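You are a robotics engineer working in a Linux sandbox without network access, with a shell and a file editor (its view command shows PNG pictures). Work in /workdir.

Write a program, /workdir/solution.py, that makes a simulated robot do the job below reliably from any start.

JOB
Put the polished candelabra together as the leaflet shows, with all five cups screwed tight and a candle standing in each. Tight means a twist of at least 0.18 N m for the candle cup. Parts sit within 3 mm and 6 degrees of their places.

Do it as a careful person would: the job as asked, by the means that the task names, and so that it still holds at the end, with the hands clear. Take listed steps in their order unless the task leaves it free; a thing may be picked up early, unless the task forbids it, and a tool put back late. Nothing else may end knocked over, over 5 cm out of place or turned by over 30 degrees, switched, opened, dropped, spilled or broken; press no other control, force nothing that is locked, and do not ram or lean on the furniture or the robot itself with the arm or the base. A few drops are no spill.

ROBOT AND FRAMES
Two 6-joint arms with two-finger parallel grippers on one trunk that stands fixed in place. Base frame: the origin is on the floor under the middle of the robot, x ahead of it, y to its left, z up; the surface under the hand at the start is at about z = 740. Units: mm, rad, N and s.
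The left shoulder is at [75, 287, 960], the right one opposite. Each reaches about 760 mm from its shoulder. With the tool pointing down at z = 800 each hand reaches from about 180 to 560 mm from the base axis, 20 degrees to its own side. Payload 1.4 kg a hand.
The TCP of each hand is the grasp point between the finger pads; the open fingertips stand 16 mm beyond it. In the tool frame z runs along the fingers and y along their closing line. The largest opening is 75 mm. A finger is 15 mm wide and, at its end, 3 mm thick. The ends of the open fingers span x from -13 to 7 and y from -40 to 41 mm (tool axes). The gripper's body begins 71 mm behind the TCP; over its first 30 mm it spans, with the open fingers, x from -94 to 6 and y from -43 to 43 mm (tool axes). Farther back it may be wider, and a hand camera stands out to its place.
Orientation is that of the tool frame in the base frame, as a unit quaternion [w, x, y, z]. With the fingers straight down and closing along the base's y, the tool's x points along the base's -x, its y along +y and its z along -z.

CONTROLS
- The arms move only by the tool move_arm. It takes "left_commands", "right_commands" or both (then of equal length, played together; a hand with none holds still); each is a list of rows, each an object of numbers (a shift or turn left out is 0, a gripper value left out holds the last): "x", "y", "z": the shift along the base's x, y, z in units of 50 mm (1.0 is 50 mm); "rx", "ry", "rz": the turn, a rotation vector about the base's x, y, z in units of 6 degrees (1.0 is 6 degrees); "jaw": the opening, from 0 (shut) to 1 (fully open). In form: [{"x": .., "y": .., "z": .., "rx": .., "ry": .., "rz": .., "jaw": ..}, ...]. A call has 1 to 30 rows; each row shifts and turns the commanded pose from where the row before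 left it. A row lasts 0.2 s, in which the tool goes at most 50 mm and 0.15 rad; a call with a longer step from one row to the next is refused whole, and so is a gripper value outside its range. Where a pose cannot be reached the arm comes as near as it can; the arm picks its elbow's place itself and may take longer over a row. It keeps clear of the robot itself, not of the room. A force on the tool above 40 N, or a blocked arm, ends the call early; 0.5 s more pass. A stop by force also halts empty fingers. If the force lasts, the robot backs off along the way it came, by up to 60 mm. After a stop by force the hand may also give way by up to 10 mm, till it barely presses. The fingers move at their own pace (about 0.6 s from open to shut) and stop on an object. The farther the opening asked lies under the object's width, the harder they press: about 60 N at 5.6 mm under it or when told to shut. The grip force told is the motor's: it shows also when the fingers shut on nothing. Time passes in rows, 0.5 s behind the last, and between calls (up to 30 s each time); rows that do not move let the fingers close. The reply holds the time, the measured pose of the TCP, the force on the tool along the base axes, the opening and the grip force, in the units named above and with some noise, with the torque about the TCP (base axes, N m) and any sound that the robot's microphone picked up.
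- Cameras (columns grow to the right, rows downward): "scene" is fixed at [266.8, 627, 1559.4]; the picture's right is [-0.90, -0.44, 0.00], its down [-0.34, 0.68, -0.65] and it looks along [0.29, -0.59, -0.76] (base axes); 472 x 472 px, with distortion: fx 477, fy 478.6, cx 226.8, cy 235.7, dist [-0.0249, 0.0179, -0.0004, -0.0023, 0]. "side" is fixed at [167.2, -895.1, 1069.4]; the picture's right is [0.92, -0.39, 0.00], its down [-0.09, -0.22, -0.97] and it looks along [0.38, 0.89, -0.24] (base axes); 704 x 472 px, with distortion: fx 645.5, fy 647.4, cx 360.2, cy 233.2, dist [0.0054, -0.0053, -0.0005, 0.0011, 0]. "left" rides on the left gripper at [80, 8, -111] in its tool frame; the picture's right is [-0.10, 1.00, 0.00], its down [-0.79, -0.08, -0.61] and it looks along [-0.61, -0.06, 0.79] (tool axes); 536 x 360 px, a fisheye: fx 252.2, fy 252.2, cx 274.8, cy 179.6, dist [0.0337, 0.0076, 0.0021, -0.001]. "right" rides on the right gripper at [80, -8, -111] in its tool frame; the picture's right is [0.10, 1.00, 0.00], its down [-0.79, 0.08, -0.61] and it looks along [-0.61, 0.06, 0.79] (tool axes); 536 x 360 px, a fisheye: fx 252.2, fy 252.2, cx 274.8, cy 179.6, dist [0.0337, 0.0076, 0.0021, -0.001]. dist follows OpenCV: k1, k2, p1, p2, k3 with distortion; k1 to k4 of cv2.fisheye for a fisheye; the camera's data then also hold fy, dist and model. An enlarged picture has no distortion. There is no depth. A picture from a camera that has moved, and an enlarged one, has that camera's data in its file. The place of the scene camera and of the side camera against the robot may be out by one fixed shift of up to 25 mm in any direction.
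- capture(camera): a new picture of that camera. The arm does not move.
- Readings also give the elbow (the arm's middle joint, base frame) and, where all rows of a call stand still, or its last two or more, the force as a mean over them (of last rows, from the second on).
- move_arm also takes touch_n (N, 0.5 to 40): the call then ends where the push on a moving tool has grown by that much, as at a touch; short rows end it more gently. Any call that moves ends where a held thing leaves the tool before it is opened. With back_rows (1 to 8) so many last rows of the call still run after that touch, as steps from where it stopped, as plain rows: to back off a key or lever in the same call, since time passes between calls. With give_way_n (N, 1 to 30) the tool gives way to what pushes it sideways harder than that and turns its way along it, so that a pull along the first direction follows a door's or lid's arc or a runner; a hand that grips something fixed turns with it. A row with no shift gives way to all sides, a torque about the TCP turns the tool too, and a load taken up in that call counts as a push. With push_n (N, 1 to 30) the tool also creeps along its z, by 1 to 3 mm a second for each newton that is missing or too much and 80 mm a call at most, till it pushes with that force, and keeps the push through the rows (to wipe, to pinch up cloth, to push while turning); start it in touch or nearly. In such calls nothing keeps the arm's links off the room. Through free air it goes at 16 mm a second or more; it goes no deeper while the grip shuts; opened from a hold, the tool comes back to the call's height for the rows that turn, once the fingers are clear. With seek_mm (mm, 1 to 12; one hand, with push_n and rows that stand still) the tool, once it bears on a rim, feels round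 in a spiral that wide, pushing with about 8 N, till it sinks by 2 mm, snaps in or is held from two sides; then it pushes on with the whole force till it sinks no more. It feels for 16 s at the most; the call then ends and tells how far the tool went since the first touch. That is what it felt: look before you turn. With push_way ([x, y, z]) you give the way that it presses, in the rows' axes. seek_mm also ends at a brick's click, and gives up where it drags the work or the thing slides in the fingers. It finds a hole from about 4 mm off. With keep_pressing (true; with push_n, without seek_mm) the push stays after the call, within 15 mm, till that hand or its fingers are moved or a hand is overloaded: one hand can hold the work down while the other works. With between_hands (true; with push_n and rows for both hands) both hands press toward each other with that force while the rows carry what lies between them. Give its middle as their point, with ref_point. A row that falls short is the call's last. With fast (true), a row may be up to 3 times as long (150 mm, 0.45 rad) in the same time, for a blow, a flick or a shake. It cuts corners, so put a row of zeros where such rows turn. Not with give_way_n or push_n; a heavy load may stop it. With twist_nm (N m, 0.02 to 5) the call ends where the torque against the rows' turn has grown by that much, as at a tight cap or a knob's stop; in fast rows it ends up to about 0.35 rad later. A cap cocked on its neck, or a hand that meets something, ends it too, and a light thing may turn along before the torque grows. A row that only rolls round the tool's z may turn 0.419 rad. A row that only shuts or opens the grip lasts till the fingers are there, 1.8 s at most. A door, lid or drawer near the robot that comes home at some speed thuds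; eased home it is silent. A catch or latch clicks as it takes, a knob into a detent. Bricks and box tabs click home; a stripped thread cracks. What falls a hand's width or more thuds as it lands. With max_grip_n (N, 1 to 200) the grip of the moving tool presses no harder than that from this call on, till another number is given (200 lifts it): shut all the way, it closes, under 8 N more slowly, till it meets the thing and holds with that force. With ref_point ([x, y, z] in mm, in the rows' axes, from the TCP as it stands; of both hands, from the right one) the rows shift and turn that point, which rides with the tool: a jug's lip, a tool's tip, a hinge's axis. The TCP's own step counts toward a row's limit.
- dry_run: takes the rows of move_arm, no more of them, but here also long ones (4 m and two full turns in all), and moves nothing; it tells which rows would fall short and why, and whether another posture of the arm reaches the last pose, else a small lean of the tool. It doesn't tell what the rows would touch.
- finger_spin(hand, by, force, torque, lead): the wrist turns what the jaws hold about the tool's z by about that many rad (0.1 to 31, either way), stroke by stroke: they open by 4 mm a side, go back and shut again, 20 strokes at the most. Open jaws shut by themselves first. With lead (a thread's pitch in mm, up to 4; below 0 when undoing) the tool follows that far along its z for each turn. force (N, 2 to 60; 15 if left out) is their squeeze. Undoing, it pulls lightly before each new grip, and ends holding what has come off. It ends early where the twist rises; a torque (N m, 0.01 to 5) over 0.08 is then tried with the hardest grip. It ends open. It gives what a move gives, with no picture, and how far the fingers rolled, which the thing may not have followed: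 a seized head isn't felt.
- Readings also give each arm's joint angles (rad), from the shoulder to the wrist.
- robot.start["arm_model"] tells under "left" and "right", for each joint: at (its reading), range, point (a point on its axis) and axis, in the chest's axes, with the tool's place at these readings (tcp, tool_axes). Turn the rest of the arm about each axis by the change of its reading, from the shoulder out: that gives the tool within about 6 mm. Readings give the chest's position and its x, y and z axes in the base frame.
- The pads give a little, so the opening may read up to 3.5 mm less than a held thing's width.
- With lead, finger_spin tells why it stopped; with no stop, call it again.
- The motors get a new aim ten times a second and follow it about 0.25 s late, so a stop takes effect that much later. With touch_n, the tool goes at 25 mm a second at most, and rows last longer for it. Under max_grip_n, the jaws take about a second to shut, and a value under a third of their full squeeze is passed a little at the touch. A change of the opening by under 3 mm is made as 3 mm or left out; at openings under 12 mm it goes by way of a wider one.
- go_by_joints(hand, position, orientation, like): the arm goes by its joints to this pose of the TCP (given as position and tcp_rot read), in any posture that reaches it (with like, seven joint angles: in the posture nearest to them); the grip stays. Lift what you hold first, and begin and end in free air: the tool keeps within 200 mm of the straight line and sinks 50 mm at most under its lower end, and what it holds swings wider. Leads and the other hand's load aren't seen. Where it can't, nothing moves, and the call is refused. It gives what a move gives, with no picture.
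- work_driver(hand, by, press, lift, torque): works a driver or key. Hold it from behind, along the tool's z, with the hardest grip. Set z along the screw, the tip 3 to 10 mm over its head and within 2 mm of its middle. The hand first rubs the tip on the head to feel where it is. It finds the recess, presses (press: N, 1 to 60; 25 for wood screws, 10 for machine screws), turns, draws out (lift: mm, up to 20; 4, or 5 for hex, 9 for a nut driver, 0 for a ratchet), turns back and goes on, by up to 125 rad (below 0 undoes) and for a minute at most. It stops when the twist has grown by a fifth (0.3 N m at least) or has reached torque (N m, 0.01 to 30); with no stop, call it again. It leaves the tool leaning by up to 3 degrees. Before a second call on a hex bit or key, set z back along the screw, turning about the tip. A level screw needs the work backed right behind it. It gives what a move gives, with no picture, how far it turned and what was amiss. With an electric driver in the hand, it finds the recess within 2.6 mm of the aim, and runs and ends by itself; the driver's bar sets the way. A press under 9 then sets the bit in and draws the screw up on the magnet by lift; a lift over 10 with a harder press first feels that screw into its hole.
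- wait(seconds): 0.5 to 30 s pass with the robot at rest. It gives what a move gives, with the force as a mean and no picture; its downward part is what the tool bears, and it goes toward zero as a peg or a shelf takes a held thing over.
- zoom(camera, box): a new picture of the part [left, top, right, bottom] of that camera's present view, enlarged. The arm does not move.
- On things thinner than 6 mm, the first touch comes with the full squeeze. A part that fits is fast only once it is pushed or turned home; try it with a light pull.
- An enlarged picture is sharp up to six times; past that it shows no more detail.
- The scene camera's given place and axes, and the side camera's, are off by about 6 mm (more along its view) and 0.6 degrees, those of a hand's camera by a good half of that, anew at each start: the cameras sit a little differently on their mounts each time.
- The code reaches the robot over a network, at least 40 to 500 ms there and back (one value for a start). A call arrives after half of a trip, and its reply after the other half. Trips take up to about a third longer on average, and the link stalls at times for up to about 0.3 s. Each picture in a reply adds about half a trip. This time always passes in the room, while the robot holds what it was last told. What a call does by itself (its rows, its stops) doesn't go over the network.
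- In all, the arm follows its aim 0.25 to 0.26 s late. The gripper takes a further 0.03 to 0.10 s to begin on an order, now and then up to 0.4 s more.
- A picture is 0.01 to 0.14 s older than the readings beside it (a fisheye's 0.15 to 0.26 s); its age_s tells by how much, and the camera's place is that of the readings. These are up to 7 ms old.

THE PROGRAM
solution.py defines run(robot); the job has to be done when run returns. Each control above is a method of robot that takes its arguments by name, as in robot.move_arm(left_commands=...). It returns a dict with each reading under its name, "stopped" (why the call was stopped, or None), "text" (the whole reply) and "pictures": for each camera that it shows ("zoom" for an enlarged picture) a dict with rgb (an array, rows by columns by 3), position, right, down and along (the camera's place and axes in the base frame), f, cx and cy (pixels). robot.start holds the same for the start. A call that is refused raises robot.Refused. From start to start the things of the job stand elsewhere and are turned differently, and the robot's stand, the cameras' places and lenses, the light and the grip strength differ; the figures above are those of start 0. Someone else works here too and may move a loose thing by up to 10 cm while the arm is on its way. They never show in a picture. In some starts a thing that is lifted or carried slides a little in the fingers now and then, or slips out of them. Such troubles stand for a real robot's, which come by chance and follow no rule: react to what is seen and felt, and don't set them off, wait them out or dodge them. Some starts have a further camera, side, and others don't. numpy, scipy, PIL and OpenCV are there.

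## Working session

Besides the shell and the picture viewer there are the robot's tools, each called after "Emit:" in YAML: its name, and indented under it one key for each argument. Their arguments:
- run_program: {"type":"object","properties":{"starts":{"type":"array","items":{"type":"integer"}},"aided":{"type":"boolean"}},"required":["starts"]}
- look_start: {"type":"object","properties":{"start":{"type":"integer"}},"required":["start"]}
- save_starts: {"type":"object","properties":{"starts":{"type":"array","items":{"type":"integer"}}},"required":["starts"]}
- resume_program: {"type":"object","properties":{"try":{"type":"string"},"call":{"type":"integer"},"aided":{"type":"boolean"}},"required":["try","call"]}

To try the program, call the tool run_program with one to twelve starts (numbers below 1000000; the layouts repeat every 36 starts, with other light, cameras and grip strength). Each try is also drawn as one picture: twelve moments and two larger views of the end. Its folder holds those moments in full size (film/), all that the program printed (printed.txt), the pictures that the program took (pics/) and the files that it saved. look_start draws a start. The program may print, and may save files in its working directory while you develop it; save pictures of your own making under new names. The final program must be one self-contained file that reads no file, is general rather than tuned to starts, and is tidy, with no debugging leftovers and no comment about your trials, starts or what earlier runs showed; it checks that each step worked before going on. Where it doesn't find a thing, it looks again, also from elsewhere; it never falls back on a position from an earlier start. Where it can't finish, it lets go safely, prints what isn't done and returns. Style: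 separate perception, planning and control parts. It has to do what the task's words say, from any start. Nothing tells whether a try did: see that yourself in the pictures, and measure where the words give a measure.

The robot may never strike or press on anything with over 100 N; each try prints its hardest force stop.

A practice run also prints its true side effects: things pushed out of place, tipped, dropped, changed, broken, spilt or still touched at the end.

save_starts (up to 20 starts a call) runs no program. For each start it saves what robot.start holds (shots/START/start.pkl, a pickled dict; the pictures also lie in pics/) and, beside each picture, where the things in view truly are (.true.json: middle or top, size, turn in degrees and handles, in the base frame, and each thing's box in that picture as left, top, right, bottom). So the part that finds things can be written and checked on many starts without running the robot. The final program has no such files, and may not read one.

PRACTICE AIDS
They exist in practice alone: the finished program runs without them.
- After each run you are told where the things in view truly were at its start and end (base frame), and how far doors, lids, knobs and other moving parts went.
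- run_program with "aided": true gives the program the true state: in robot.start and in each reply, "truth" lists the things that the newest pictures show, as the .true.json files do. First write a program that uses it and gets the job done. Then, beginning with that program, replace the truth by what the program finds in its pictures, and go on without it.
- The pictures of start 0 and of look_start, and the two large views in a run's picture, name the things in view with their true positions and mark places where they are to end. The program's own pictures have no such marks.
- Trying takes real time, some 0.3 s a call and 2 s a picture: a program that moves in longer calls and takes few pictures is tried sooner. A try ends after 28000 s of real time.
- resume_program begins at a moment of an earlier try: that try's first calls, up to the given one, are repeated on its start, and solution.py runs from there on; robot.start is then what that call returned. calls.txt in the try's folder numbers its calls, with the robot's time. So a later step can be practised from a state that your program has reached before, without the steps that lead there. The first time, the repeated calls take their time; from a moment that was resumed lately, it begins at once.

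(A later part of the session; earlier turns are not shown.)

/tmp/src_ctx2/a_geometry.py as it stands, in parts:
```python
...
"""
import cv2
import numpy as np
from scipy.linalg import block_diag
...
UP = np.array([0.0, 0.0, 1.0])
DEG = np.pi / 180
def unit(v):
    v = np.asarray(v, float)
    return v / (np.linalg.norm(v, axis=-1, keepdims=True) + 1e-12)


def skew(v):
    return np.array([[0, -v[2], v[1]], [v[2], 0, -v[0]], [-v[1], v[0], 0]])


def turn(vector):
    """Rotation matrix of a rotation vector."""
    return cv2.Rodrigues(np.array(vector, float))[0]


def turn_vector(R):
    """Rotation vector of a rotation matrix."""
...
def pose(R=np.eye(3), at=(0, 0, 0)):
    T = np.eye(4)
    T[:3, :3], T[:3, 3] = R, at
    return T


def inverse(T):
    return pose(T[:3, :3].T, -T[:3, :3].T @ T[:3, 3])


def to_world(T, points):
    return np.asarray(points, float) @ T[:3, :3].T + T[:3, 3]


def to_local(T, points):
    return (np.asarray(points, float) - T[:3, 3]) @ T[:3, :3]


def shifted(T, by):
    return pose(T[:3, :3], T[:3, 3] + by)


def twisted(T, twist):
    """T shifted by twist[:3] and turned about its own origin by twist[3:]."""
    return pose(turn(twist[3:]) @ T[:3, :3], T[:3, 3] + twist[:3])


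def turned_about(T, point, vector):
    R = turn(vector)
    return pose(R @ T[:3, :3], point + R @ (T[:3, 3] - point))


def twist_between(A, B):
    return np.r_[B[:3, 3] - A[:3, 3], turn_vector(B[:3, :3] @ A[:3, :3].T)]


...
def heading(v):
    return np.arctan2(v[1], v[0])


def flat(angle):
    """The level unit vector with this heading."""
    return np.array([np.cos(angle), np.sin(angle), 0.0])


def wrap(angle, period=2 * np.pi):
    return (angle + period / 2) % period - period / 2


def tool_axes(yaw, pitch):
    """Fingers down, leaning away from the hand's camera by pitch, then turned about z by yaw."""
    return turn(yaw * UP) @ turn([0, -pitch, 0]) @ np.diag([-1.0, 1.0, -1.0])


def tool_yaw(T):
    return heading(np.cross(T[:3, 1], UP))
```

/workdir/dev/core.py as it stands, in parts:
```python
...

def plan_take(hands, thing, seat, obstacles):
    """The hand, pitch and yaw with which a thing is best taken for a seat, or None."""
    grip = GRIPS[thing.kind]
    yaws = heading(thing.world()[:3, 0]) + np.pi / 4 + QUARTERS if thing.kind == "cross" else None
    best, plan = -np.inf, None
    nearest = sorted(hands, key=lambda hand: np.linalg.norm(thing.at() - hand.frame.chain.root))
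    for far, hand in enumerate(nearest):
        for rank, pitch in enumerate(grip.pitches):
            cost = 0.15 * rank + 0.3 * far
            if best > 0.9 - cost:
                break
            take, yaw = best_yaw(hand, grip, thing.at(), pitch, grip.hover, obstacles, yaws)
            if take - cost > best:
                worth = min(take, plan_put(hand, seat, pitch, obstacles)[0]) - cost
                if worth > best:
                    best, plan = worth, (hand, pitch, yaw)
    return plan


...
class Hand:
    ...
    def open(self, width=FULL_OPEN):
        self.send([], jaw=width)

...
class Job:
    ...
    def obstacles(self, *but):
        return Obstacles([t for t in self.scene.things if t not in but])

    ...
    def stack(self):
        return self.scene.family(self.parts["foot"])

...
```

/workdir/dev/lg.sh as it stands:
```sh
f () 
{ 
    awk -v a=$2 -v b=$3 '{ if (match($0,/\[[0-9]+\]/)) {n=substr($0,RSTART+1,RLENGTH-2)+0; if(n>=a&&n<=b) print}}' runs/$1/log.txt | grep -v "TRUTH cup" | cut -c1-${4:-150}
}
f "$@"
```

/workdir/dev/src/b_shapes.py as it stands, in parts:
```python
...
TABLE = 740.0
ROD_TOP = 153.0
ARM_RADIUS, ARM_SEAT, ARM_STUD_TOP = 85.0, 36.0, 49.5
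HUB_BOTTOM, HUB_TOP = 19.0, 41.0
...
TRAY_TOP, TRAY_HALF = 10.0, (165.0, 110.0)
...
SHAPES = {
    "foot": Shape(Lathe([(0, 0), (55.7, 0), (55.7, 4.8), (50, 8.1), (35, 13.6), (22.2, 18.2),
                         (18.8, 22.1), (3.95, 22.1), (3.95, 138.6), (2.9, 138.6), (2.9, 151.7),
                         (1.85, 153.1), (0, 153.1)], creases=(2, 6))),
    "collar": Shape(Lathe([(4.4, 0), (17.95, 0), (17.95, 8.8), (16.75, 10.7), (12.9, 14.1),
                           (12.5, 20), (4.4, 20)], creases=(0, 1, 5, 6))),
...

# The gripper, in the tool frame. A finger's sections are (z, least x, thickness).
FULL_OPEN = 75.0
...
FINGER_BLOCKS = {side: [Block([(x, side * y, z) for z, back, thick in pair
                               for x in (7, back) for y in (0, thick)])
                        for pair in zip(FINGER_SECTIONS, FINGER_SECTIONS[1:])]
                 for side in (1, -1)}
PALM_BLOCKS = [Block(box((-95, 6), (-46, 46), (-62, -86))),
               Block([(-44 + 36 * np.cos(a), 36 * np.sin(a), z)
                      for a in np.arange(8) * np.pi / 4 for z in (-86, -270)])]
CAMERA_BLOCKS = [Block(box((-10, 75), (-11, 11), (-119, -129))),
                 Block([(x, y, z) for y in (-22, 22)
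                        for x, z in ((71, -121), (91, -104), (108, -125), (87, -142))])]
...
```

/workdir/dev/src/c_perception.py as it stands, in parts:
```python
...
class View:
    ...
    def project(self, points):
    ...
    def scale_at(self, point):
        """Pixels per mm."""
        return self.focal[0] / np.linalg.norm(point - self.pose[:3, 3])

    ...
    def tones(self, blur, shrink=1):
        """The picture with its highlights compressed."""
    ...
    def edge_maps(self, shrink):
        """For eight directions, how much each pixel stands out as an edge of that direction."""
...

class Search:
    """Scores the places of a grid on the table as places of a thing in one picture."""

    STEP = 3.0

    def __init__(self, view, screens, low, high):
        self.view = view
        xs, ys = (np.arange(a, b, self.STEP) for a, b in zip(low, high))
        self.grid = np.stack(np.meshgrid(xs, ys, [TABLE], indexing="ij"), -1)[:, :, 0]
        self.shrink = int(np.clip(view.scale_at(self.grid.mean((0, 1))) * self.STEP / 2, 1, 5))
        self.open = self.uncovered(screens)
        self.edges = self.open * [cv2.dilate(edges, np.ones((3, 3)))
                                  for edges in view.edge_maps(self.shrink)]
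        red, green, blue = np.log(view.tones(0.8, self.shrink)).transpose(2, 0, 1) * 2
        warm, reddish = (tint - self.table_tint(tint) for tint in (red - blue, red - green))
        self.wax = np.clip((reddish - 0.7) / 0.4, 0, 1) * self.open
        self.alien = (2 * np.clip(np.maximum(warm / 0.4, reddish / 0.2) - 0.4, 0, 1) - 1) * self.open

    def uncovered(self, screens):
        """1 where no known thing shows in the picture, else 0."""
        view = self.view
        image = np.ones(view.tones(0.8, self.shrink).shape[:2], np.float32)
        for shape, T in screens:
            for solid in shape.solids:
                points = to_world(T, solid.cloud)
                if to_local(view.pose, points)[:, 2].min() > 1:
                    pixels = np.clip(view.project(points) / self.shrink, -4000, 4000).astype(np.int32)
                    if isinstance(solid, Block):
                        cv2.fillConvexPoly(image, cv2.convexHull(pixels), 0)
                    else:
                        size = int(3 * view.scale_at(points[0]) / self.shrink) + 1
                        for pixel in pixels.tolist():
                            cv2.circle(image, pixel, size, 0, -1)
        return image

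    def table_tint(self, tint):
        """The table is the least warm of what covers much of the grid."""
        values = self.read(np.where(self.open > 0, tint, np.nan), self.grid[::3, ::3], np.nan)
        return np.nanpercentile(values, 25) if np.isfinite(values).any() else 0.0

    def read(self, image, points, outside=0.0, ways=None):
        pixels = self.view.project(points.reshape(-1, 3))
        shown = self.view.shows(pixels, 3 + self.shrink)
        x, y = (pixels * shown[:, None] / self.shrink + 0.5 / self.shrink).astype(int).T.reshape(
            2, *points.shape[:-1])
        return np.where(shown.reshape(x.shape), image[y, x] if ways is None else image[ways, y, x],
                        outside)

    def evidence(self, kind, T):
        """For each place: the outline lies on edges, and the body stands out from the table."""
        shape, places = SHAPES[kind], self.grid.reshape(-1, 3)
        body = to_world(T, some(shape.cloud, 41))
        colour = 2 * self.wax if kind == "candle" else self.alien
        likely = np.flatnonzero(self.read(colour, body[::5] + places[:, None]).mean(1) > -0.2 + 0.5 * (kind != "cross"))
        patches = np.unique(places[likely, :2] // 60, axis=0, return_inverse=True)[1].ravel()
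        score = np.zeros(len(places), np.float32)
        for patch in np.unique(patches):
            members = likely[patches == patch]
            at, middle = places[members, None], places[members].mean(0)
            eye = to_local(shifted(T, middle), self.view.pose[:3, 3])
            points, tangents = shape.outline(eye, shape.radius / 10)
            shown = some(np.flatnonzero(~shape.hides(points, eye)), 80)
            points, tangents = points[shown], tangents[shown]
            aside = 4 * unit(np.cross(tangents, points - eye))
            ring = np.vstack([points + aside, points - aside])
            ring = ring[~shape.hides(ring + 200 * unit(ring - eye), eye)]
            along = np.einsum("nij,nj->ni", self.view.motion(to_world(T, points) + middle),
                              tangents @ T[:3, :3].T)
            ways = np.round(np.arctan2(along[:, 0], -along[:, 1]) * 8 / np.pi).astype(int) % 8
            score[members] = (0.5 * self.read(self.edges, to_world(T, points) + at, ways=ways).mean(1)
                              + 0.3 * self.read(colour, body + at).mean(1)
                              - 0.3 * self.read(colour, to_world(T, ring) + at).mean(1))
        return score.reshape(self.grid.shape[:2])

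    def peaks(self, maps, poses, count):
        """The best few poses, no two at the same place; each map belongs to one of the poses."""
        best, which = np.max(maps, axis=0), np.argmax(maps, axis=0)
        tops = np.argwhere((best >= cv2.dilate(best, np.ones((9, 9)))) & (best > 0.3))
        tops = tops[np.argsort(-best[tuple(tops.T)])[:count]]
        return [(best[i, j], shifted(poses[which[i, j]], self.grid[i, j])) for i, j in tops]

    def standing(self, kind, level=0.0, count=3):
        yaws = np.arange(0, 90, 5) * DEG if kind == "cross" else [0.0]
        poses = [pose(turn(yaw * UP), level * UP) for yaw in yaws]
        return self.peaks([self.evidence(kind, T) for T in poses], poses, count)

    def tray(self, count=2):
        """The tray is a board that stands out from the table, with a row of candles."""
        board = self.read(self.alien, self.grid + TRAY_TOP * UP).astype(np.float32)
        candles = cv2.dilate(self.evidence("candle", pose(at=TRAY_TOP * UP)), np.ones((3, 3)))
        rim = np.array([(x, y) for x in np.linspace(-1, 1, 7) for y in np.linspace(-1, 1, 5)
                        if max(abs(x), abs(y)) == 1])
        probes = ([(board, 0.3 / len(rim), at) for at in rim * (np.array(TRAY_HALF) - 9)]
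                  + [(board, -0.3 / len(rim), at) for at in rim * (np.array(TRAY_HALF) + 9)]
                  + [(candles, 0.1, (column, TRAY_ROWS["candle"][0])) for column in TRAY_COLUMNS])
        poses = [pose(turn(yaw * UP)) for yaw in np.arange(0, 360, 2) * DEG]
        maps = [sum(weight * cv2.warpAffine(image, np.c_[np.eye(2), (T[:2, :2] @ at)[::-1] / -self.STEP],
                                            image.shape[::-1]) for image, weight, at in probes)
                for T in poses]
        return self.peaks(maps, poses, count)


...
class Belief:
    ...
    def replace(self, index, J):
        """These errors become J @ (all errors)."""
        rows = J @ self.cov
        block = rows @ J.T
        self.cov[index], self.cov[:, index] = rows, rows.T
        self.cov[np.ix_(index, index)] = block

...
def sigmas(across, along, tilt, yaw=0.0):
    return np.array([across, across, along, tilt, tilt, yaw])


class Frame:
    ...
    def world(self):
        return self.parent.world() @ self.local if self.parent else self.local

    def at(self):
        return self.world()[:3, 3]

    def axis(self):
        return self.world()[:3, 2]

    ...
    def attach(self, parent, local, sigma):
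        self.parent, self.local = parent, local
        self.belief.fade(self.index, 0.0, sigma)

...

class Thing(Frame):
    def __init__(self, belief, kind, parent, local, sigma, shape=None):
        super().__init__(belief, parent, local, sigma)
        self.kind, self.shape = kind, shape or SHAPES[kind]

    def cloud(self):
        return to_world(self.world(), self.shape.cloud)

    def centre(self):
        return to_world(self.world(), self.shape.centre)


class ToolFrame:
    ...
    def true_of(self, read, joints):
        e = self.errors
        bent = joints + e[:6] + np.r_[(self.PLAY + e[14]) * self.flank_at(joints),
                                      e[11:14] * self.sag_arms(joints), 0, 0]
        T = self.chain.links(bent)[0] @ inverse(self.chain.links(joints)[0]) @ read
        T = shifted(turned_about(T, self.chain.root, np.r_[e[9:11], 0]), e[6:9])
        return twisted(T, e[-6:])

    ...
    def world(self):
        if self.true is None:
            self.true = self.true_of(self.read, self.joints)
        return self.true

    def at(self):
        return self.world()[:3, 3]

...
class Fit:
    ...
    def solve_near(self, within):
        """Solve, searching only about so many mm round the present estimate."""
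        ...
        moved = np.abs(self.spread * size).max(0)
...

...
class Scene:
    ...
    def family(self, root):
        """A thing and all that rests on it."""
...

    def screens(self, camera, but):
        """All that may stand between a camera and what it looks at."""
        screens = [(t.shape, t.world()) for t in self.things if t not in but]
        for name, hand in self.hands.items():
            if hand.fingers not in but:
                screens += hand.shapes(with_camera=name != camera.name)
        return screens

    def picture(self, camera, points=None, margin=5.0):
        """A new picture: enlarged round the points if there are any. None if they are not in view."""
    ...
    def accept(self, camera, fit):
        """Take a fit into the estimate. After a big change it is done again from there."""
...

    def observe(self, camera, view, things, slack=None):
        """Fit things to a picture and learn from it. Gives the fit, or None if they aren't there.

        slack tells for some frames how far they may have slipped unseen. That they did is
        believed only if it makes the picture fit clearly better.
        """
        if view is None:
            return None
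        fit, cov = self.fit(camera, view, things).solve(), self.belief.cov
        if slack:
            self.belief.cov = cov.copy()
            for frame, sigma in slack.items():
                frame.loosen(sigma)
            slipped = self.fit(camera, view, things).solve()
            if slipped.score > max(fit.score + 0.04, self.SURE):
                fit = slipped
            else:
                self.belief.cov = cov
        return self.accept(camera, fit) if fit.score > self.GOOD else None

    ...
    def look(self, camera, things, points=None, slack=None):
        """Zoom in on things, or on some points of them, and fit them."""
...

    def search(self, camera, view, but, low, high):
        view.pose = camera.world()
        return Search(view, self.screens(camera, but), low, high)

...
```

View /tmp/a.png

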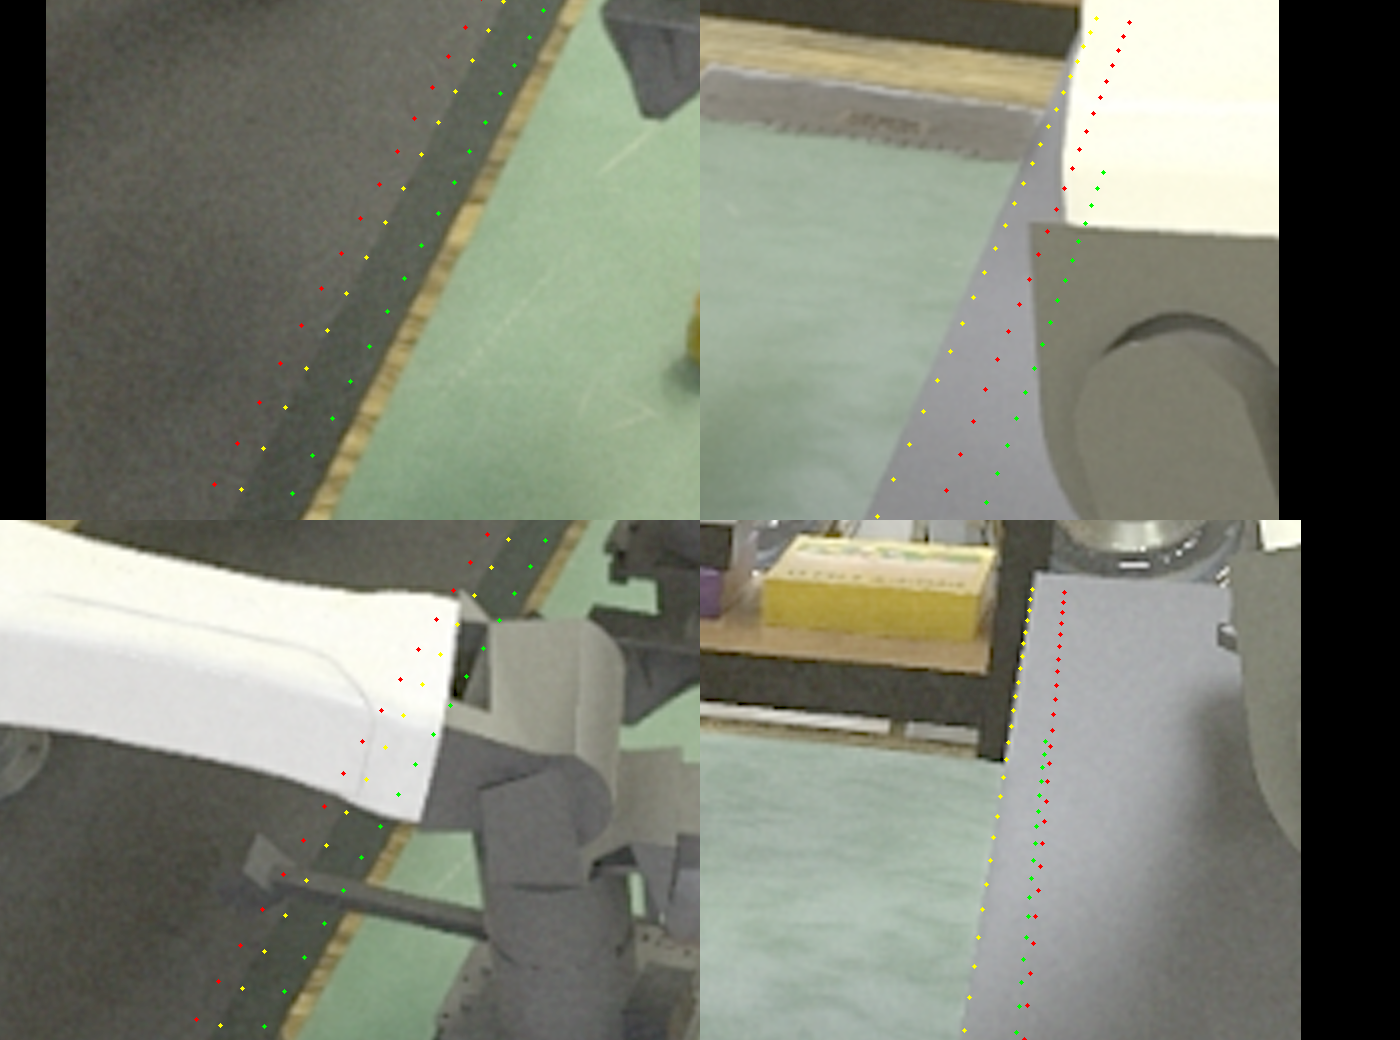

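```bash
cd /workdir; cp -r dev/src dev/src_v1
python3 - <<'E'
p='dev/src/b_shapes.py'; s=open(p).read()
s=s.replace('''ROD_TOP = 153.0
''','''ROD_TOP, ROD_THREAD = 153.0, 14.4
''')
s=s.replace('''# The gripper, in the tool frame.''','''
def resting(kind, R):
    """The pose of a thing that is turned by R and lies on a level support, over the origin."""
    shape = SHAPES[kind]
    return pose(R, -np.r_[(R @ shape.centre)[:2], (shape.cloud @ R[2]).min()])


def is_upright(T):
    return T[2, 2] > 0.85


# The gripper, in the tool frame.''')
open(p,'w').write(s)

p='dev/src/c_perception.py'; s=open(p).read()
a=s.index('class Search:'); b=s.index('    def uncovered(self, screens):')
s=s[:a]+'''class Search:
    """Scores the places of a grid on the table and the tray as places of a thing in one picture."""

    STEP = 3.0

    def __init__(self, view, screens, grid):
        self.view, self.grid = view, grid
        self.shrink = int(np.clip(view.scale_at(grid.mean((0, 1))) * self.STEP / 2, 1, 5))
        self.open = self.uncovered(screens)
        self.edges = self.open * [cv2.dilate(edges, np.ones((3, 3)))
                                  for edges in view.edge_maps(self.shrink)]
        red, green, blue = np.log(view.tones(0.8, self.shrink)).transpose(2, 0, 1) * 2
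        warm, reddish = (tint - self.ground_tint(tint) for tint in (red - blue, red - green))
        alien = np.clip(np.maximum(warm / 0.4, reddish / 0.2) - 0.4, 0, 1)
        wax = np.clip((red - green - self.ground_tint(red - green).min() - 0.7) / 0.4, 0, 1)
        self.alien, self.wax = (2 * alien - 1) * self.open, wax * self.open

'''+s[b:]
a=s.index('    def table_tint(self, tint):'); b=s.index('    def read(self, image')
s=s[:a]+'''    def ground_tint(self, tint):
        """The tint of table and tray: of each, the least warm of what covers much of it."""
        ground = np.zeros_like(tint)
        for level in np.unique(self.grid[..., 2]):
            places = self.grid[self.grid[..., 2] == level][::7]
            values = self.read(np.where(self.open > 0, tint, np.nan), places, np.nan)
            shown = np.isfinite(values)
            if shown.sum() > 20 and level == TABLE:
                ground[:] = np.percentile(values[shown], 25)
            elif shown.sum() > 20:
                pixels = (self.view.project(places[shown]) / self.shrink).astype(np.int32)
                cv2.fillConvexPoly(ground, cv2.convexHull(pixels),
                                   float(np.percentile(values[shown], 25)))
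        return ground

'''+s[b:]
s=s.replace('''        likely = np.flatnonzero(self.read(colour, body[::5] + places[:, None]).mean(1) > -0.2 + 0.5 * (kind != "cross"))
''','''        likely = np.flatnonzero(self.read(colour, body[::5] + places[:, None]).mean(1)
                                > (-0.2 if kind == "cross" else 0.3))
''')
a=s.index('    def standing(self, kind'); b=s.index('    def tray(self, count=2):')
s=s[:a]+'''    def among(self, kind, poses, count):
        return self.peaks([self.evidence(kind, T) for T in poses], poses, count)

    def standing(self, kind):
        yaws = np.arange(0, 90, 5) * DEG if kind == "cross" else [0.0]
        return self.among(kind, [pose(turn(yaw * UP)) for yaw in yaws], 3)

    def fallen(self, kind):
        """Poses of a thing that is upside down or lies on its side, either way round."""
        found = []
        if kind in ("collar", "baluster", "pan", "cup"):
            found += self.among(kind, [resting(kind, turn([np.pi, 0, 0]))], 2)
        if kind in ("collar", "baluster", "sleeve", "cup", "candle"):
            poses = [resting(kind, turn(yaw * UP) @ turn([0, np.pi / 2, 0]))
                     for yaw in np.arange(0, 360, 10) * DEG]
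            for worth, T in self.among(kind, poses, 2):
                middle = to_world(T, SHAPES[kind].centre)
                found += [(worth, T), (worth, turned_about(T, middle, np.pi * UP))]
        return found

'''+s[b:]
s=s.replace('''        maps = [sum(weight * cv2.warpAffine(image, np.c_[np.eye(2), (T[:2, :2] @ at)[::-1] / -self.STEP],
                                            image.shape[::-1]) for image, weight, at in probes)
                for T in poses]
        return self.peaks(maps, poses, count)
''','''        maps = [sum(weight * self.read_beside(image, T[:2, :2] @ at) for image, weight, at in probes)
                for T in poses]
        return self.peaks(maps, poses, 2)

    def read_beside(self, scores, offset):
        """For each place of the grid, the score of the place that lies offset from it."""
        return cv2.warpAffine(scores, np.c_[np.eye(2), offset[::-1] / -self.STEP], scores.shape[::-1])
''').replace("    def tray(self, count=2):","    def tray(self):")
a=s.index('class Thing(Frame):'); b=s.index('    def cloud(self):')
s=s[:a]+'''class Thing(Frame):
    """A frame with a shape. If it gets lost, it is first looked for at its haunts."""

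    def __init__(self, belief, kind, parent, local, sigma, shape=None):
        super().__init__(belief, parent, local, sigma)
        self.kind, self.shape = kind, shape or SHAPES[kind]
        self.lost, self.haunts = False, []

'''+s[b:]
s=s.replace('''    def screens(self, camera, but):''','''    def level(self, points):
        """The height of the table, or of the tray, under some points."""
        height = np.full(points.shape[:-1], TABLE)
        for tray in self.things:
            if tray.kind == "tray":
                local = to_local(tray.world(), points)
                height += TRAY_TOP * (np.abs(local[..., :2]) < TRAY_HALF).all(-1)
        return height

    def grid(self, low, high, step):
        """Places on the table and the tray."""
        xs, ys = (np.arange(a, b, step) for a, b in zip(low, high))
        grid = np.stack(np.meshgrid(xs, ys, [TABLE], indexing="ij"), -1)[:, :, 0]
        grid[..., 2] = self.level(grid)
        return grid

    def screens(self, camera, but):''')
s=s.replace('''            if slipped.score > max(fit.score + 0.04, self.SURE):
''','''            if slipped.score > max(fit.score + (0.04 if things[1:] else 0.08), self.SURE):
''')
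a=s.index('    def search(self, camera, view')
s=s[:a]+'''    def see(self, camera, thing, slack):
        """Whether a thing is where it is believed to be, give or take the slack."""
        fit = self.look(camera, self.family(thing), slack={thing: slack})
        return fit is not None and fit.score > 0.45

    def search(self, camera, view, but, low, high):
        view.pose = camera.world()
        return Search(view, self.screens(camera, but), self.grid(low, high, Search.STEP))

    def lay(self, thing, T, across):
        """Believe that a thing lies loose at about this pose, across mm to either side."""
        if is_upright(T) and abs(T[2, 3] - self.level(T[:3, 3])) < 0.1:
            sigma = sigmas(across, 0.02, 0.0002, 0.2 * (thing.kind in ("cross", "tray")))
        else:
            sigma = sigmas(across, 2.0, 0.1, 0.2)
        thing.attach(None, T, sigma)

    def identify(self, camera, thing, poses, least=SURE):
        """Look closely at each pose proposed for a thing; take the best, if it is there at all."""
        before, best = thing.world(), (least, None, None)
        for T in poses:
            self.lay(thing, T, 40)
            view = self.picture(camera, thing.cloud(), 12)
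            if view is not None:
                fit = self.fit(camera, view, self.family(thing)).solve_near(2.5)
                if fit.score > best[0] and fit.counts.sum() > 60:
                    best = (fit.score, T, view)
        _, T, view = best
        self.lay(thing, before if T is None else T, 40)
        if T is not None:
            self.accept(camera, self.fit(camera, view, self.family(thing)).solve_near(2.5))
        return T is not None


def likeliest(candidates):
    """The poses of those candidates whose worth comes near the best."""
    best = max((worth for worth, _ in candidates), default=0.0)
    return [T for worth, T in candidates if worth > 0.7 * best]


'''
open(p,'w').write(s)
E
cat > dev/src/d_planning.py <<'E'
# ======================================================================================
# Planning: reach, clearance, grasps and paths
# ======================================================================================

MOVING_JOINTS = [0, 1, 3, 4, 5, 6]
STAND_FRONT, STAND_TOP = 168.0, 857.0
FAR_SIDE = 740.0
FINGERTIP = 16.0


class Chain:
    """The kinematics of one arm."""

    def __init__(self, start, side):
        model, chest = start["arm_model"][side], np.array(start["chest position"])
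        self.zero = np.array(model["at"])[MOVING_JOINTS]
        self.limits = np.array(model["range"])[MOVING_JOINTS]
        self.points = np.array(model["point"])[MOVING_JOINTS] + chest
        self.axes = unit(np.array(model["axis"])[MOVING_JOINTS])
        self.skews = np.array([skew(axis) for axis in self.axes])
        axes = Rotation.from_matrix(np.array(model["tool_axes"]).T).as_matrix()
        self.tool = pose(axes, np.array(model["tcp"]) + chest)
        self.root = self.points[0]

    def links(self, joints):
        """The tool's pose, and a point and the direction of each joint's axis."""
        angles = (joints - self.zero)[:, None, None]
        turns = (np.eye(3) + np.sin(angles) * self.skews
                 + (1 - np.cos(angles)) * (self.skews @ self.skews))
        R, t = np.eye(3), np.zeros(3)
        points, axes = np.empty((6, 3)), np.empty((6, 3))
        for k in range(6):
            points[k], axes[k] = R @ self.points[k] + t, R @ self.axes[k]
            R = R @ turns[k]
            t = points[k] - R @ self.points[k]
        return pose(R, t) @ self.tool, points, axes

    def jacobian(self, joints):
        T, points, axes = self.links(joints)
        return T, np.vstack([np.cross(axes, T[:3, 3] - points).T, axes.T])

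    def solve(self, goal, joints):
        """The joints for a pose, found from those given, and by how much they miss it."""
        size = np.array([1, 1, 1, 200, 200, 200])
        for _ in range(16):
            T, J = self.jacobian(joints)
            miss, J = twist_between(T, goal) * size, J * size[:, None]
            if np.linalg.norm(miss) < 0.02:
                break
            step = np.linalg.solve(J.T @ J + 9 * np.eye(6), J.T @ miss)
            joints = joints + step * min(1, 0.6 / np.abs(step).max())
            joints[2] = max(joints[2], 0.25)
        joints = np.r_[joints[:5], wrap(joints[5])]
        return joints, np.linalg.norm(miss)

    def ease(self, joints):
        """How far, in rad, the arm is from a joint's end or from being stretched out."""
        return min((joints - self.limits[:, 0]).min(), (self.limits[:, 1] - joints).min(),
                   (joints[2] - 0.4) / 2)

    def bearing(self, point):
        return heading(point - self.root)

    def yaw(self, T):
        """The yaw of a tool's pose, counted the way round that the wrist can turn."""
        bearing = self.bearing(T[:3, 3])
        return bearing + wrap(tool_yaw(T) - bearing)

    def blend(self, A, B, share):
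        """A pose part way from A to B."""
        swing = (self.yaw(B) - self.yaw(A)) * UP
        lean = turn_vector(turn(-swing) @ B[:3, :3] @ A[:3, :3].T)
        return pose(turn(share * swing) @ turn(share * lean) @ A[:3, :3],
                    A[:3, 3] + share * (B[:3, 3] - A[:3, 3]))

    def between(self, A, B, step):
        """Poses after A, up to and with B."""
        twist = twist_between(A, B)
        angle = max(abs(self.yaw(B) - self.yaw(A)), np.linalg.norm(twist[3:]))
        count = int(max(np.linalg.norm(twist[:3]), 120 * angle) / step) + 1
        return [self.blend(A, B, (k + 1) / count) for k in range(count)]


def reach(hand, poses):
    """The least ease of an arm over some true poses; negative if one is out of reach."""
    frame, least = hand.frame, np.inf
    joints, read, true = frame.joints, frame.read, frame.world()
    for T in poses:
        for _ in range(2):
            read = twisted(T, twist_between(true, read))
            joints, miss = frame.chain.solve(read, joints)
            if miss > 1:
                return -1.0
            true = frame.true_of(read, joints)
        least = min(least, frame.chain.ease(joints))
        if least < 0:
            break
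    return least


def by_distance(hands, point):
    return sorted(hands, key=lambda hand: np.linalg.norm(point - hand.frame.chain.root))


class Obstacles:
    """The table, the robot's stand, and all things but one with what rests on it."""

    def __init__(self, scene, but=None):
        self.level = scene.level
        apart = scene.family(but) if but else []
        self.points = np.vstack([thing.cloud() for thing in scene.things if thing not in apart]
                                + [np.zeros((1, 3))])
        self.load = np.vstack([thing.cloud()[::3] for thing in apart] + [np.zeros((0, 3))])
        self.tree = cKDTree(self.points)

    def room(self, points):
        stand = np.maximum(points[:, 0] - STAND_FRONT, points[:, 2] - STAND_TOP)
        return min((points[:, 2] - self.level(points)).min(), stand.min(),
                   FAR_SIDE - points[:, 0].max())

    def to_points(self, points):
        return min(self.room(points), self.tree.query(points, distance_upper_bound=40)[0].min())

    def to_hand(self, T, width, tips=True):
        """Distance from a gripper. Without tips, the fingers' ends may come down to the table."""
        blocks = [(block, 0) for block in PALM_BLOCKS + CAMERA_BLOCKS]
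        blocks += [(block, side * width / 2) for side in (1, -1) for block in FINGER_BLOCKS[side]]
        corners = np.vstack([block.cloud + [0, y, 0] for block, y in blocks])
        least = self.room(to_world(T, corners if tips else corners[corners[:, 2] < 0]))
        local = to_local(T, self.points)
        local = local[(np.abs(local - [5, 0, -110]) < [135, 90, 155]).all(1)]
        if len(local):
            least = min(least, *(block.distance(local - [0, y, 0]).min() for block, y in blocks))
        return least

    def around(self, hand, T, width):
        """Distance from a hand, and from what it holds, if the tool were at this pose."""
        gap = self.to_hand(T, width)
        if hand.held:
            gap = min(gap, self.to_points(to_world(T @ inverse(hand.pose()), self.load)))
        return gap


def ways_between(chain, start, goal):
    """Ways over two via poses, best first: short ones that do not travel below their higher end."""
    low, high = sorted((start[2, 3], goal[2, 3]))
    ways = [[start, goal]]
    for shares in ((0, 1), (0, 0.6), (0.4, 1), (0.3, 0.7)):
        vias = [chain.blend(start, goal, share) for share in shares]
        for height in [high, *(low + np.arange(0, 241, 20))]:
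            for aside in (0, -60, -120, 60):
                ways.append([start] + [
                    shifted(T, max(0, height - T[2, 3]) * UP
                            + (0 < share < 1) * aside * flat(chain.bearing(T[:3, 3])))
                    for T, share in zip(vias, shares)] + [goal])

    def cost(way):
        places = np.array([T[:3, 3] for T in way])
        legs, depths = np.diff(places, axis=0), np.maximum(high - places[:, 2], 0)
        return (np.linalg.norm(legs, axis=1).sum()
                + np.linalg.norm(legs[:, :2], axis=1) @ (depths[1:] + depths[:-1]) / 150)

    return sorted(ways, key=cost)


def route(hand, goal, width, obstacles):
    """Poses that take a hand, and what it holds, to a goal on a clear way; None if none is."""
    chain, start = hand.frame.chain, hand.pose()
    ends = [(T[:3, 3], obstacles.around(hand, T, width) - 1.5) for T in (start, goal)]

    def clear(T, margin):
        near_ends = [gap + 0.15 * np.linalg.norm(T[:3, 3] - end) for end, gap in ends]
        return obstacles.around(hand, T, width) > min(margin, *near_ends)

    ways = ways_between(chain, start, goal)
    for margin in (14, 5):
        for way in ways:
            legs = [leg for leg in zip(way, way[1:]) if not np.allclose(*leg)]
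            poses = [T for A, B in legs for T in chain.between(A, B, 15)]
            if (reach(hand, way[1:-1]) > 0.02
                    and all(clear(T, margin) for T in poses[1::2] + poses[::2])
                    and reach(hand, poses[::3]) > 0.01):
                return [T for A, B in legs for T in chain.between(A, B, 30)]
    return None


def vantage(hand, point, aside, obstacles):
    """A pose from which a hand's camera looks down on a point, swung aside by an angle."""
    for pitch in np.arange(0, 46, 15) * DEG:
        for distance in (190, 240, 290):
            R = tool_axes(hand.frame.chain.bearing(point) + aside, pitch)
            T = pose(R, point - distance * R[:, 2])
            if reach(hand, [T]) > 0.08 and obstacles.around(hand, T, FULL_OPEN) > 20:
                return T
    return None


class Grip:
    """How one kind of thing is taken.

    tip: where on its axis the fingers end; pitches: the tool's leans that suit it, the best
    first; width, force: of the hold; lift: how far up it is free of what it stands in;
    hover: how far up the fingers are clear of it. If it has fallen over, it is taken at its
    waist and swung by an angle after which it comes to rest a quarter turn on.
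    """

    def __init__(self, tip, pitches, width, force, lift, hover, waist=None, swing=82):
        self.tip, self.pitches = tip, np.array(pitches) * DEG
        self.width, self.force, self.lift, self.hover = width, force, lift, hover
        self.waist, self.swing = waist, swing * DEG
        self.opening = min(FULL_OPEN, max(width + 16, 36))

    def tool(self, place, yaw, pitch, level=TABLE):
        """The tool's pose on a thing that has this pose, with the fingers above a level."""
        R = tool_axes(yaw, pitch)
        if is_upright(place):
            T = pose(R, place[:3, 3] + self.tip * UP - FINGERTIP * R[:, 2])
        else:
            T = pose(R, to_world(place, self.waist * UP) - FINGERTIP / 2 * R[:, 2])
        lowest = to_world(T, [(7, 0, FINGERTIP), (-5.5, 0, FINGERTIP)])[:, 2].min()
        return shifted(T, max(0, level + 1.5 - lowest) * UP)


# Collar and baluster need a negative pitch, so that the rod passes in front of the palm.
GRIPS = {
    "foot": Grip(98, (25, 35, 45, 55), 7.5, 60, 8, 65),
    "collar": Grip(3, (-13,), 35.5, 25, 15, 35, waist=5),
    "baluster": Grip(6, (-12,), 40, 30, 15, 50, waist=16),
    "cross": Grip(27, (15, 25, 35, 45), 29, 50, 15, 35),
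    "sleeve": Grip(8, (0, 15, 30), 22.5, 20, 15, 42, waist=19),
    "pan": Grip(0, (20, 30, 40), 48, 15, 16, 30, waist=7, swing=97),
    "cup": Grip(16, (15, 25), 27, 25, 15, 35, waist=23),
    "candle": Grip(52, (25, 35, 45), 21, 14, 22, 50, waist=46, swing=90),
}
WRIST_YAWS = np.array(sorted(np.arange(-105, 106, 10) * DEG, key=abs))
QUARTERS = np.arange(4) * np.pi / 2


class Seat:
    """Where a thing belongs on its bearer.

    It meets its pin or hole entry mm above that, and goes down without turning to rest mm above.
    """

    def __init__(self, kind, bearer, place, entry, rest=0.0):
        self.kind, self.bearer, self.place = kind, bearer, np.array(place, float)
        self.entry, self.rest = entry, rest
        self.thing = None

    def point(self, height=0.0):
        return to_world(self.bearer.world(), self.place + height * UP)

    def offset(self, thing):
        return to_local(self.bearer.world(), thing.at()) - self.place

    def filled(self):
        return self.thing.parent is self.bearer


def best_yaw(hand, grip, place, pitch, rise, obstacles, yaws=None):
    """How well at best a hand goes up and down over a thing's place, and with which yaw."""
    bearing, level = hand.frame.chain.bearing(place[:3, 3]), obstacles.level(place[:3, 3])
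    options = []
    for yaw in bearing + WRIST_YAWS if yaws is None else yaws:
        T = grip.tool(place, yaw, pitch, level)
        poses = [shifted(T, height * UP) for height in (0, rise / 2, rise)]
        gap = min(obstacles.to_hand(T, grip.opening, tips=False) for T in poses)
        if gap > 1.5:
            options.append((min(gap, 14) / 14 - 0.15 * abs(wrap(yaw - bearing)), yaw, poses))
    best = (-np.inf, None)
    for worth, yaw, poses in sorted(options, key=lambda option: -option[0]):
        if worth > best[0]:
            ease = reach(hand, poses[::-2])
            worth -= 4 * max(0, 0.2 - ease)
            if ease > 0.03 and worth > best[0]:
                best = (worth, yaw)
    return best


def plan_put(hand, seat, pitch, obstacles):
    """How well, and with which yaw, a hand lowers a thing onto a seat.

    The cross is held between two arms and put on with its arms aslant, clear of the stand.
    """
    return best_yaw(hand, GRIPS[seat.kind], pose(at=seat.point()), pitch, seat.entry + 18,
                    obstacles, QUARTERS if seat.kind == "cross" else None)


def plan_take(hands, thing, seat, obstacles):
    """The hand, pitch and yaw with which a standing thing is best taken for a seat, or None."""
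    grip, place = GRIPS[thing.kind], thing.world()
    yaws = heading(place[:3, 0]) + np.pi / 4 + QUARTERS if thing.kind == "cross" else None
    best, plan = -np.inf, None
    for far, hand in enumerate(by_distance(hands, thing.at())):
        for rank, pitch in enumerate(grip.pitches):
            cost = 0.15 * rank + 0.3 * far
            if best > 0.9 - cost:
                break
            take, yaw = best_yaw(hand, grip, place, pitch, grip.hover, obstacles, yaws)
            if take - cost > best:
                worth = min(take, plan_put(hand, seat, pitch, obstacles)[0]) - cost
                if worth > best:
                    best, plan = worth, (hand, pitch, yaw)
    return plan


def free_spots(scene, near, work_spot, obstacles):
    """Places on the table that are clear of all things and of the work, the nearest first."""
    spots = scene.grid((230, -450), (570, 450), 40).reshape(-1, 3)
    gaps = cKDTree(obstacles.points[:, :2]).query(spots[:, :2])[0]
    spots = spots[(spots[:, 2] == TABLE) & (gaps > 60)
                  & (np.linalg.norm(spots - work_spot, axis=1) > 180)]
    return spots[np.argsort(np.linalg.norm(spots - near, axis=1))]


def set_down_poses(hand, kind, hold, pitch, spots, obstacles):
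    """Poses of the tool, with this pitch, that put a thing down on one of the spots.

    hold is the thing's pose in the tool. Where the hand is in the way, it is let go a bit higher.
    """
    for spot in spots:
        for yaw in hand.frame.chain.bearing(spot) + WRIST_YAWS[::3]:
            R = tool_axes(yaw, pitch) @ hold[:3, :3]
            T = shifted(resting(kind, R), spot) @ inverse(hold)
            for drop in (0, 5, 10):
                low, high = shifted(T, drop * UP), shifted(T, 50 * UP)
                if obstacles.to_hand(low, FULL_OPEN, tips=False) > 5:
                    if obstacles.to_hand(high, FULL_OPEN) > 10 and reach(hand, [high, low]) > 0.12:
                        yield low
                    break


def plan_move(hands, kind, place, pitches, spots, obstacles, suits=lambda place: True):
    """A way to move a thing from its place to one of the spots, so that it then suits.

    pitches are pairs, for taking and for setting down; a fallen thing is swung toward upright by
    their difference. Gives the hand, its pitch and yaw, and its last pitch and pose; or None.
    """
    grip, level = GRIPS[kind], obstacles.level(place[:3, 3])
    for hand in by_distance(hands, place[:3, 3]):
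        for first, last in pitches:
            yaws = None
            if abs(place[2, 2]) < 0.7:
                top = heading(place[:3, 2])
                yaws = [top] * (last >= first) + [top + np.pi] * (last <= first)
            elif kind == "cross":
                yaws = heading(place[:3, 0]) + np.pi / 4 + QUARTERS
            yaw = best_yaw(hand, grip, place, first, grip.hover, obstacles, yaws)[1]
            if yaw is not None:
                hold = inverse(grip.tool(place, yaw, first, level)) @ place
                for T in islice(set_down_poses(hand, kind, hold, last, spots, obstacles), 60):
                    if suits(T @ hold):
                        return hand, first, yaw, last, T
    return None


def plan_rescue(hands, thing, seat, spots, obstacles):
    """A move that brings a thing nearer to standing where it can be taken for its seat."""
    kind, swing = thing.kind, GRIPS[thing.kind].swing
    swings = [(pitch, pitch - np.sign(pitch) * swing) for pitch in np.array([50, -28, 44, -22]) * DEG]
    carries = [(pitch, pitch) for pitch in np.array([15, 0, 30, 45, -13]) * DEG]

    def swung(place):
        return plan_move(hands, kind, place, swings, spots, obstacles)

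    if is_upright(thing.world()):
        return plan_move(hands, kind, thing.world(), carries, spots, obstacles,
                         lambda place: plan_take(hands, kind, place, seat, obstacles))
    if GRIPS[kind].waist is None:
        return None
    return (swung(thing.world())
            or plan_move(hands, kind, thing.world(), carries, spots, obstacles, swung))


def plan_strokes(hand, seat, obstacles):
    """The pitch, and the widest span of yaws, with which a hand can turn a cup on its seat."""
    grip, best = GRIPS["cup"], (0.0, 0.0, 0.0)
    yaws = hand.frame.chain.bearing(seat.point()) + np.arange(-120, 121, 6) * DEG
    for pitch in grip.pitches:
        first = None
        for yaw in yaws:
            T = grip.tool(pose(at=seat.point()), yaw, pitch)
            if obstacles.to_hand(T, grip.opening) < 4 or reach(hand, [T]) < 0.08:
                first = None
            elif first is None:
                first = yaw
            elif yaw - first > best[2] - best[1]:
                best = (pitch, first, yaw)
        if best[2] - best[1] > np.pi:
            break
    return best


def work_spot(things, roots):
    """A free place on the table that both hands reach with their fingers down."""
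    grid = np.mgrid[275:360:5.0, -120:160:5.0].reshape(2, -1).T
    berth = {"collar": 90, "baluster": 100, "sleeve": 130, "cross": 200, "cup": 140, "pan": 140,
             "candle": 140}
    margins = [np.linalg.norm(grid - t.at()[:2], axis=1) - berth[t.kind]
               for t in things if t.kind in berth]
    margins += [412 - np.linalg.norm(grid - root[:2], axis=1) for root in roots]
    margins.append(2 * (grid[:, 0] - 270))
    return np.r_[grid[np.min(margins, axis=0).argmax()], TABLE]


E
python3 - <<'E'
p='/workdir/dev/src/d_planning.py'; s=open(p).read()
s=s.replace('''def plan_take(hands, thing, seat, obstacles):
    """The hand, pitch and yaw with which a standing thing is best taken for a seat, or None."""
    grip, place = GRIPS[thing.kind], thing.world()
    yaws = heading(place[:3, 0]) + np.pi / 4 + QUARTERS if thing.kind == "cross" else None
    best, plan = -np.inf, None
    for far, hand in enumerate(by_distance(hands, thing.at())):''','''def plan_take(hands, place, seat, obstacles):
    """The hand, pitch and yaw with which a standing thing is best taken for a seat, or None."""
    grip = GRIPS[seat.kind]
    yaws = heading(place[:3, 0]) + np.pi / 4 + QUARTERS if seat.kind == "cross" else None
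    best, plan = -np.inf, None
    for far, hand in enumerate(by_distance(hands, place[:3, 3])):''').replace("plan_take(hands, kind, place, seat, obstacles))","plan_take(hands, place, seat, obstacles))")
open(p,'w').write(s)
p='/workdir/dev/src/a_geometry.py'; s=open(p).read()
s=s.replace('import cv2\n','from itertools import islice\n\nimport cv2\n')
s=s.rstrip('\n')+'''


def upright_pitch(hold):
    """The tool's pitch at which a thing stands upright, from the thing's pose in the tool."""
    return np.arctan2(-hold[0, 2], -hold[2, 2])


'''
open(p,'w').write(s)
E
```

```text
(no output)
```

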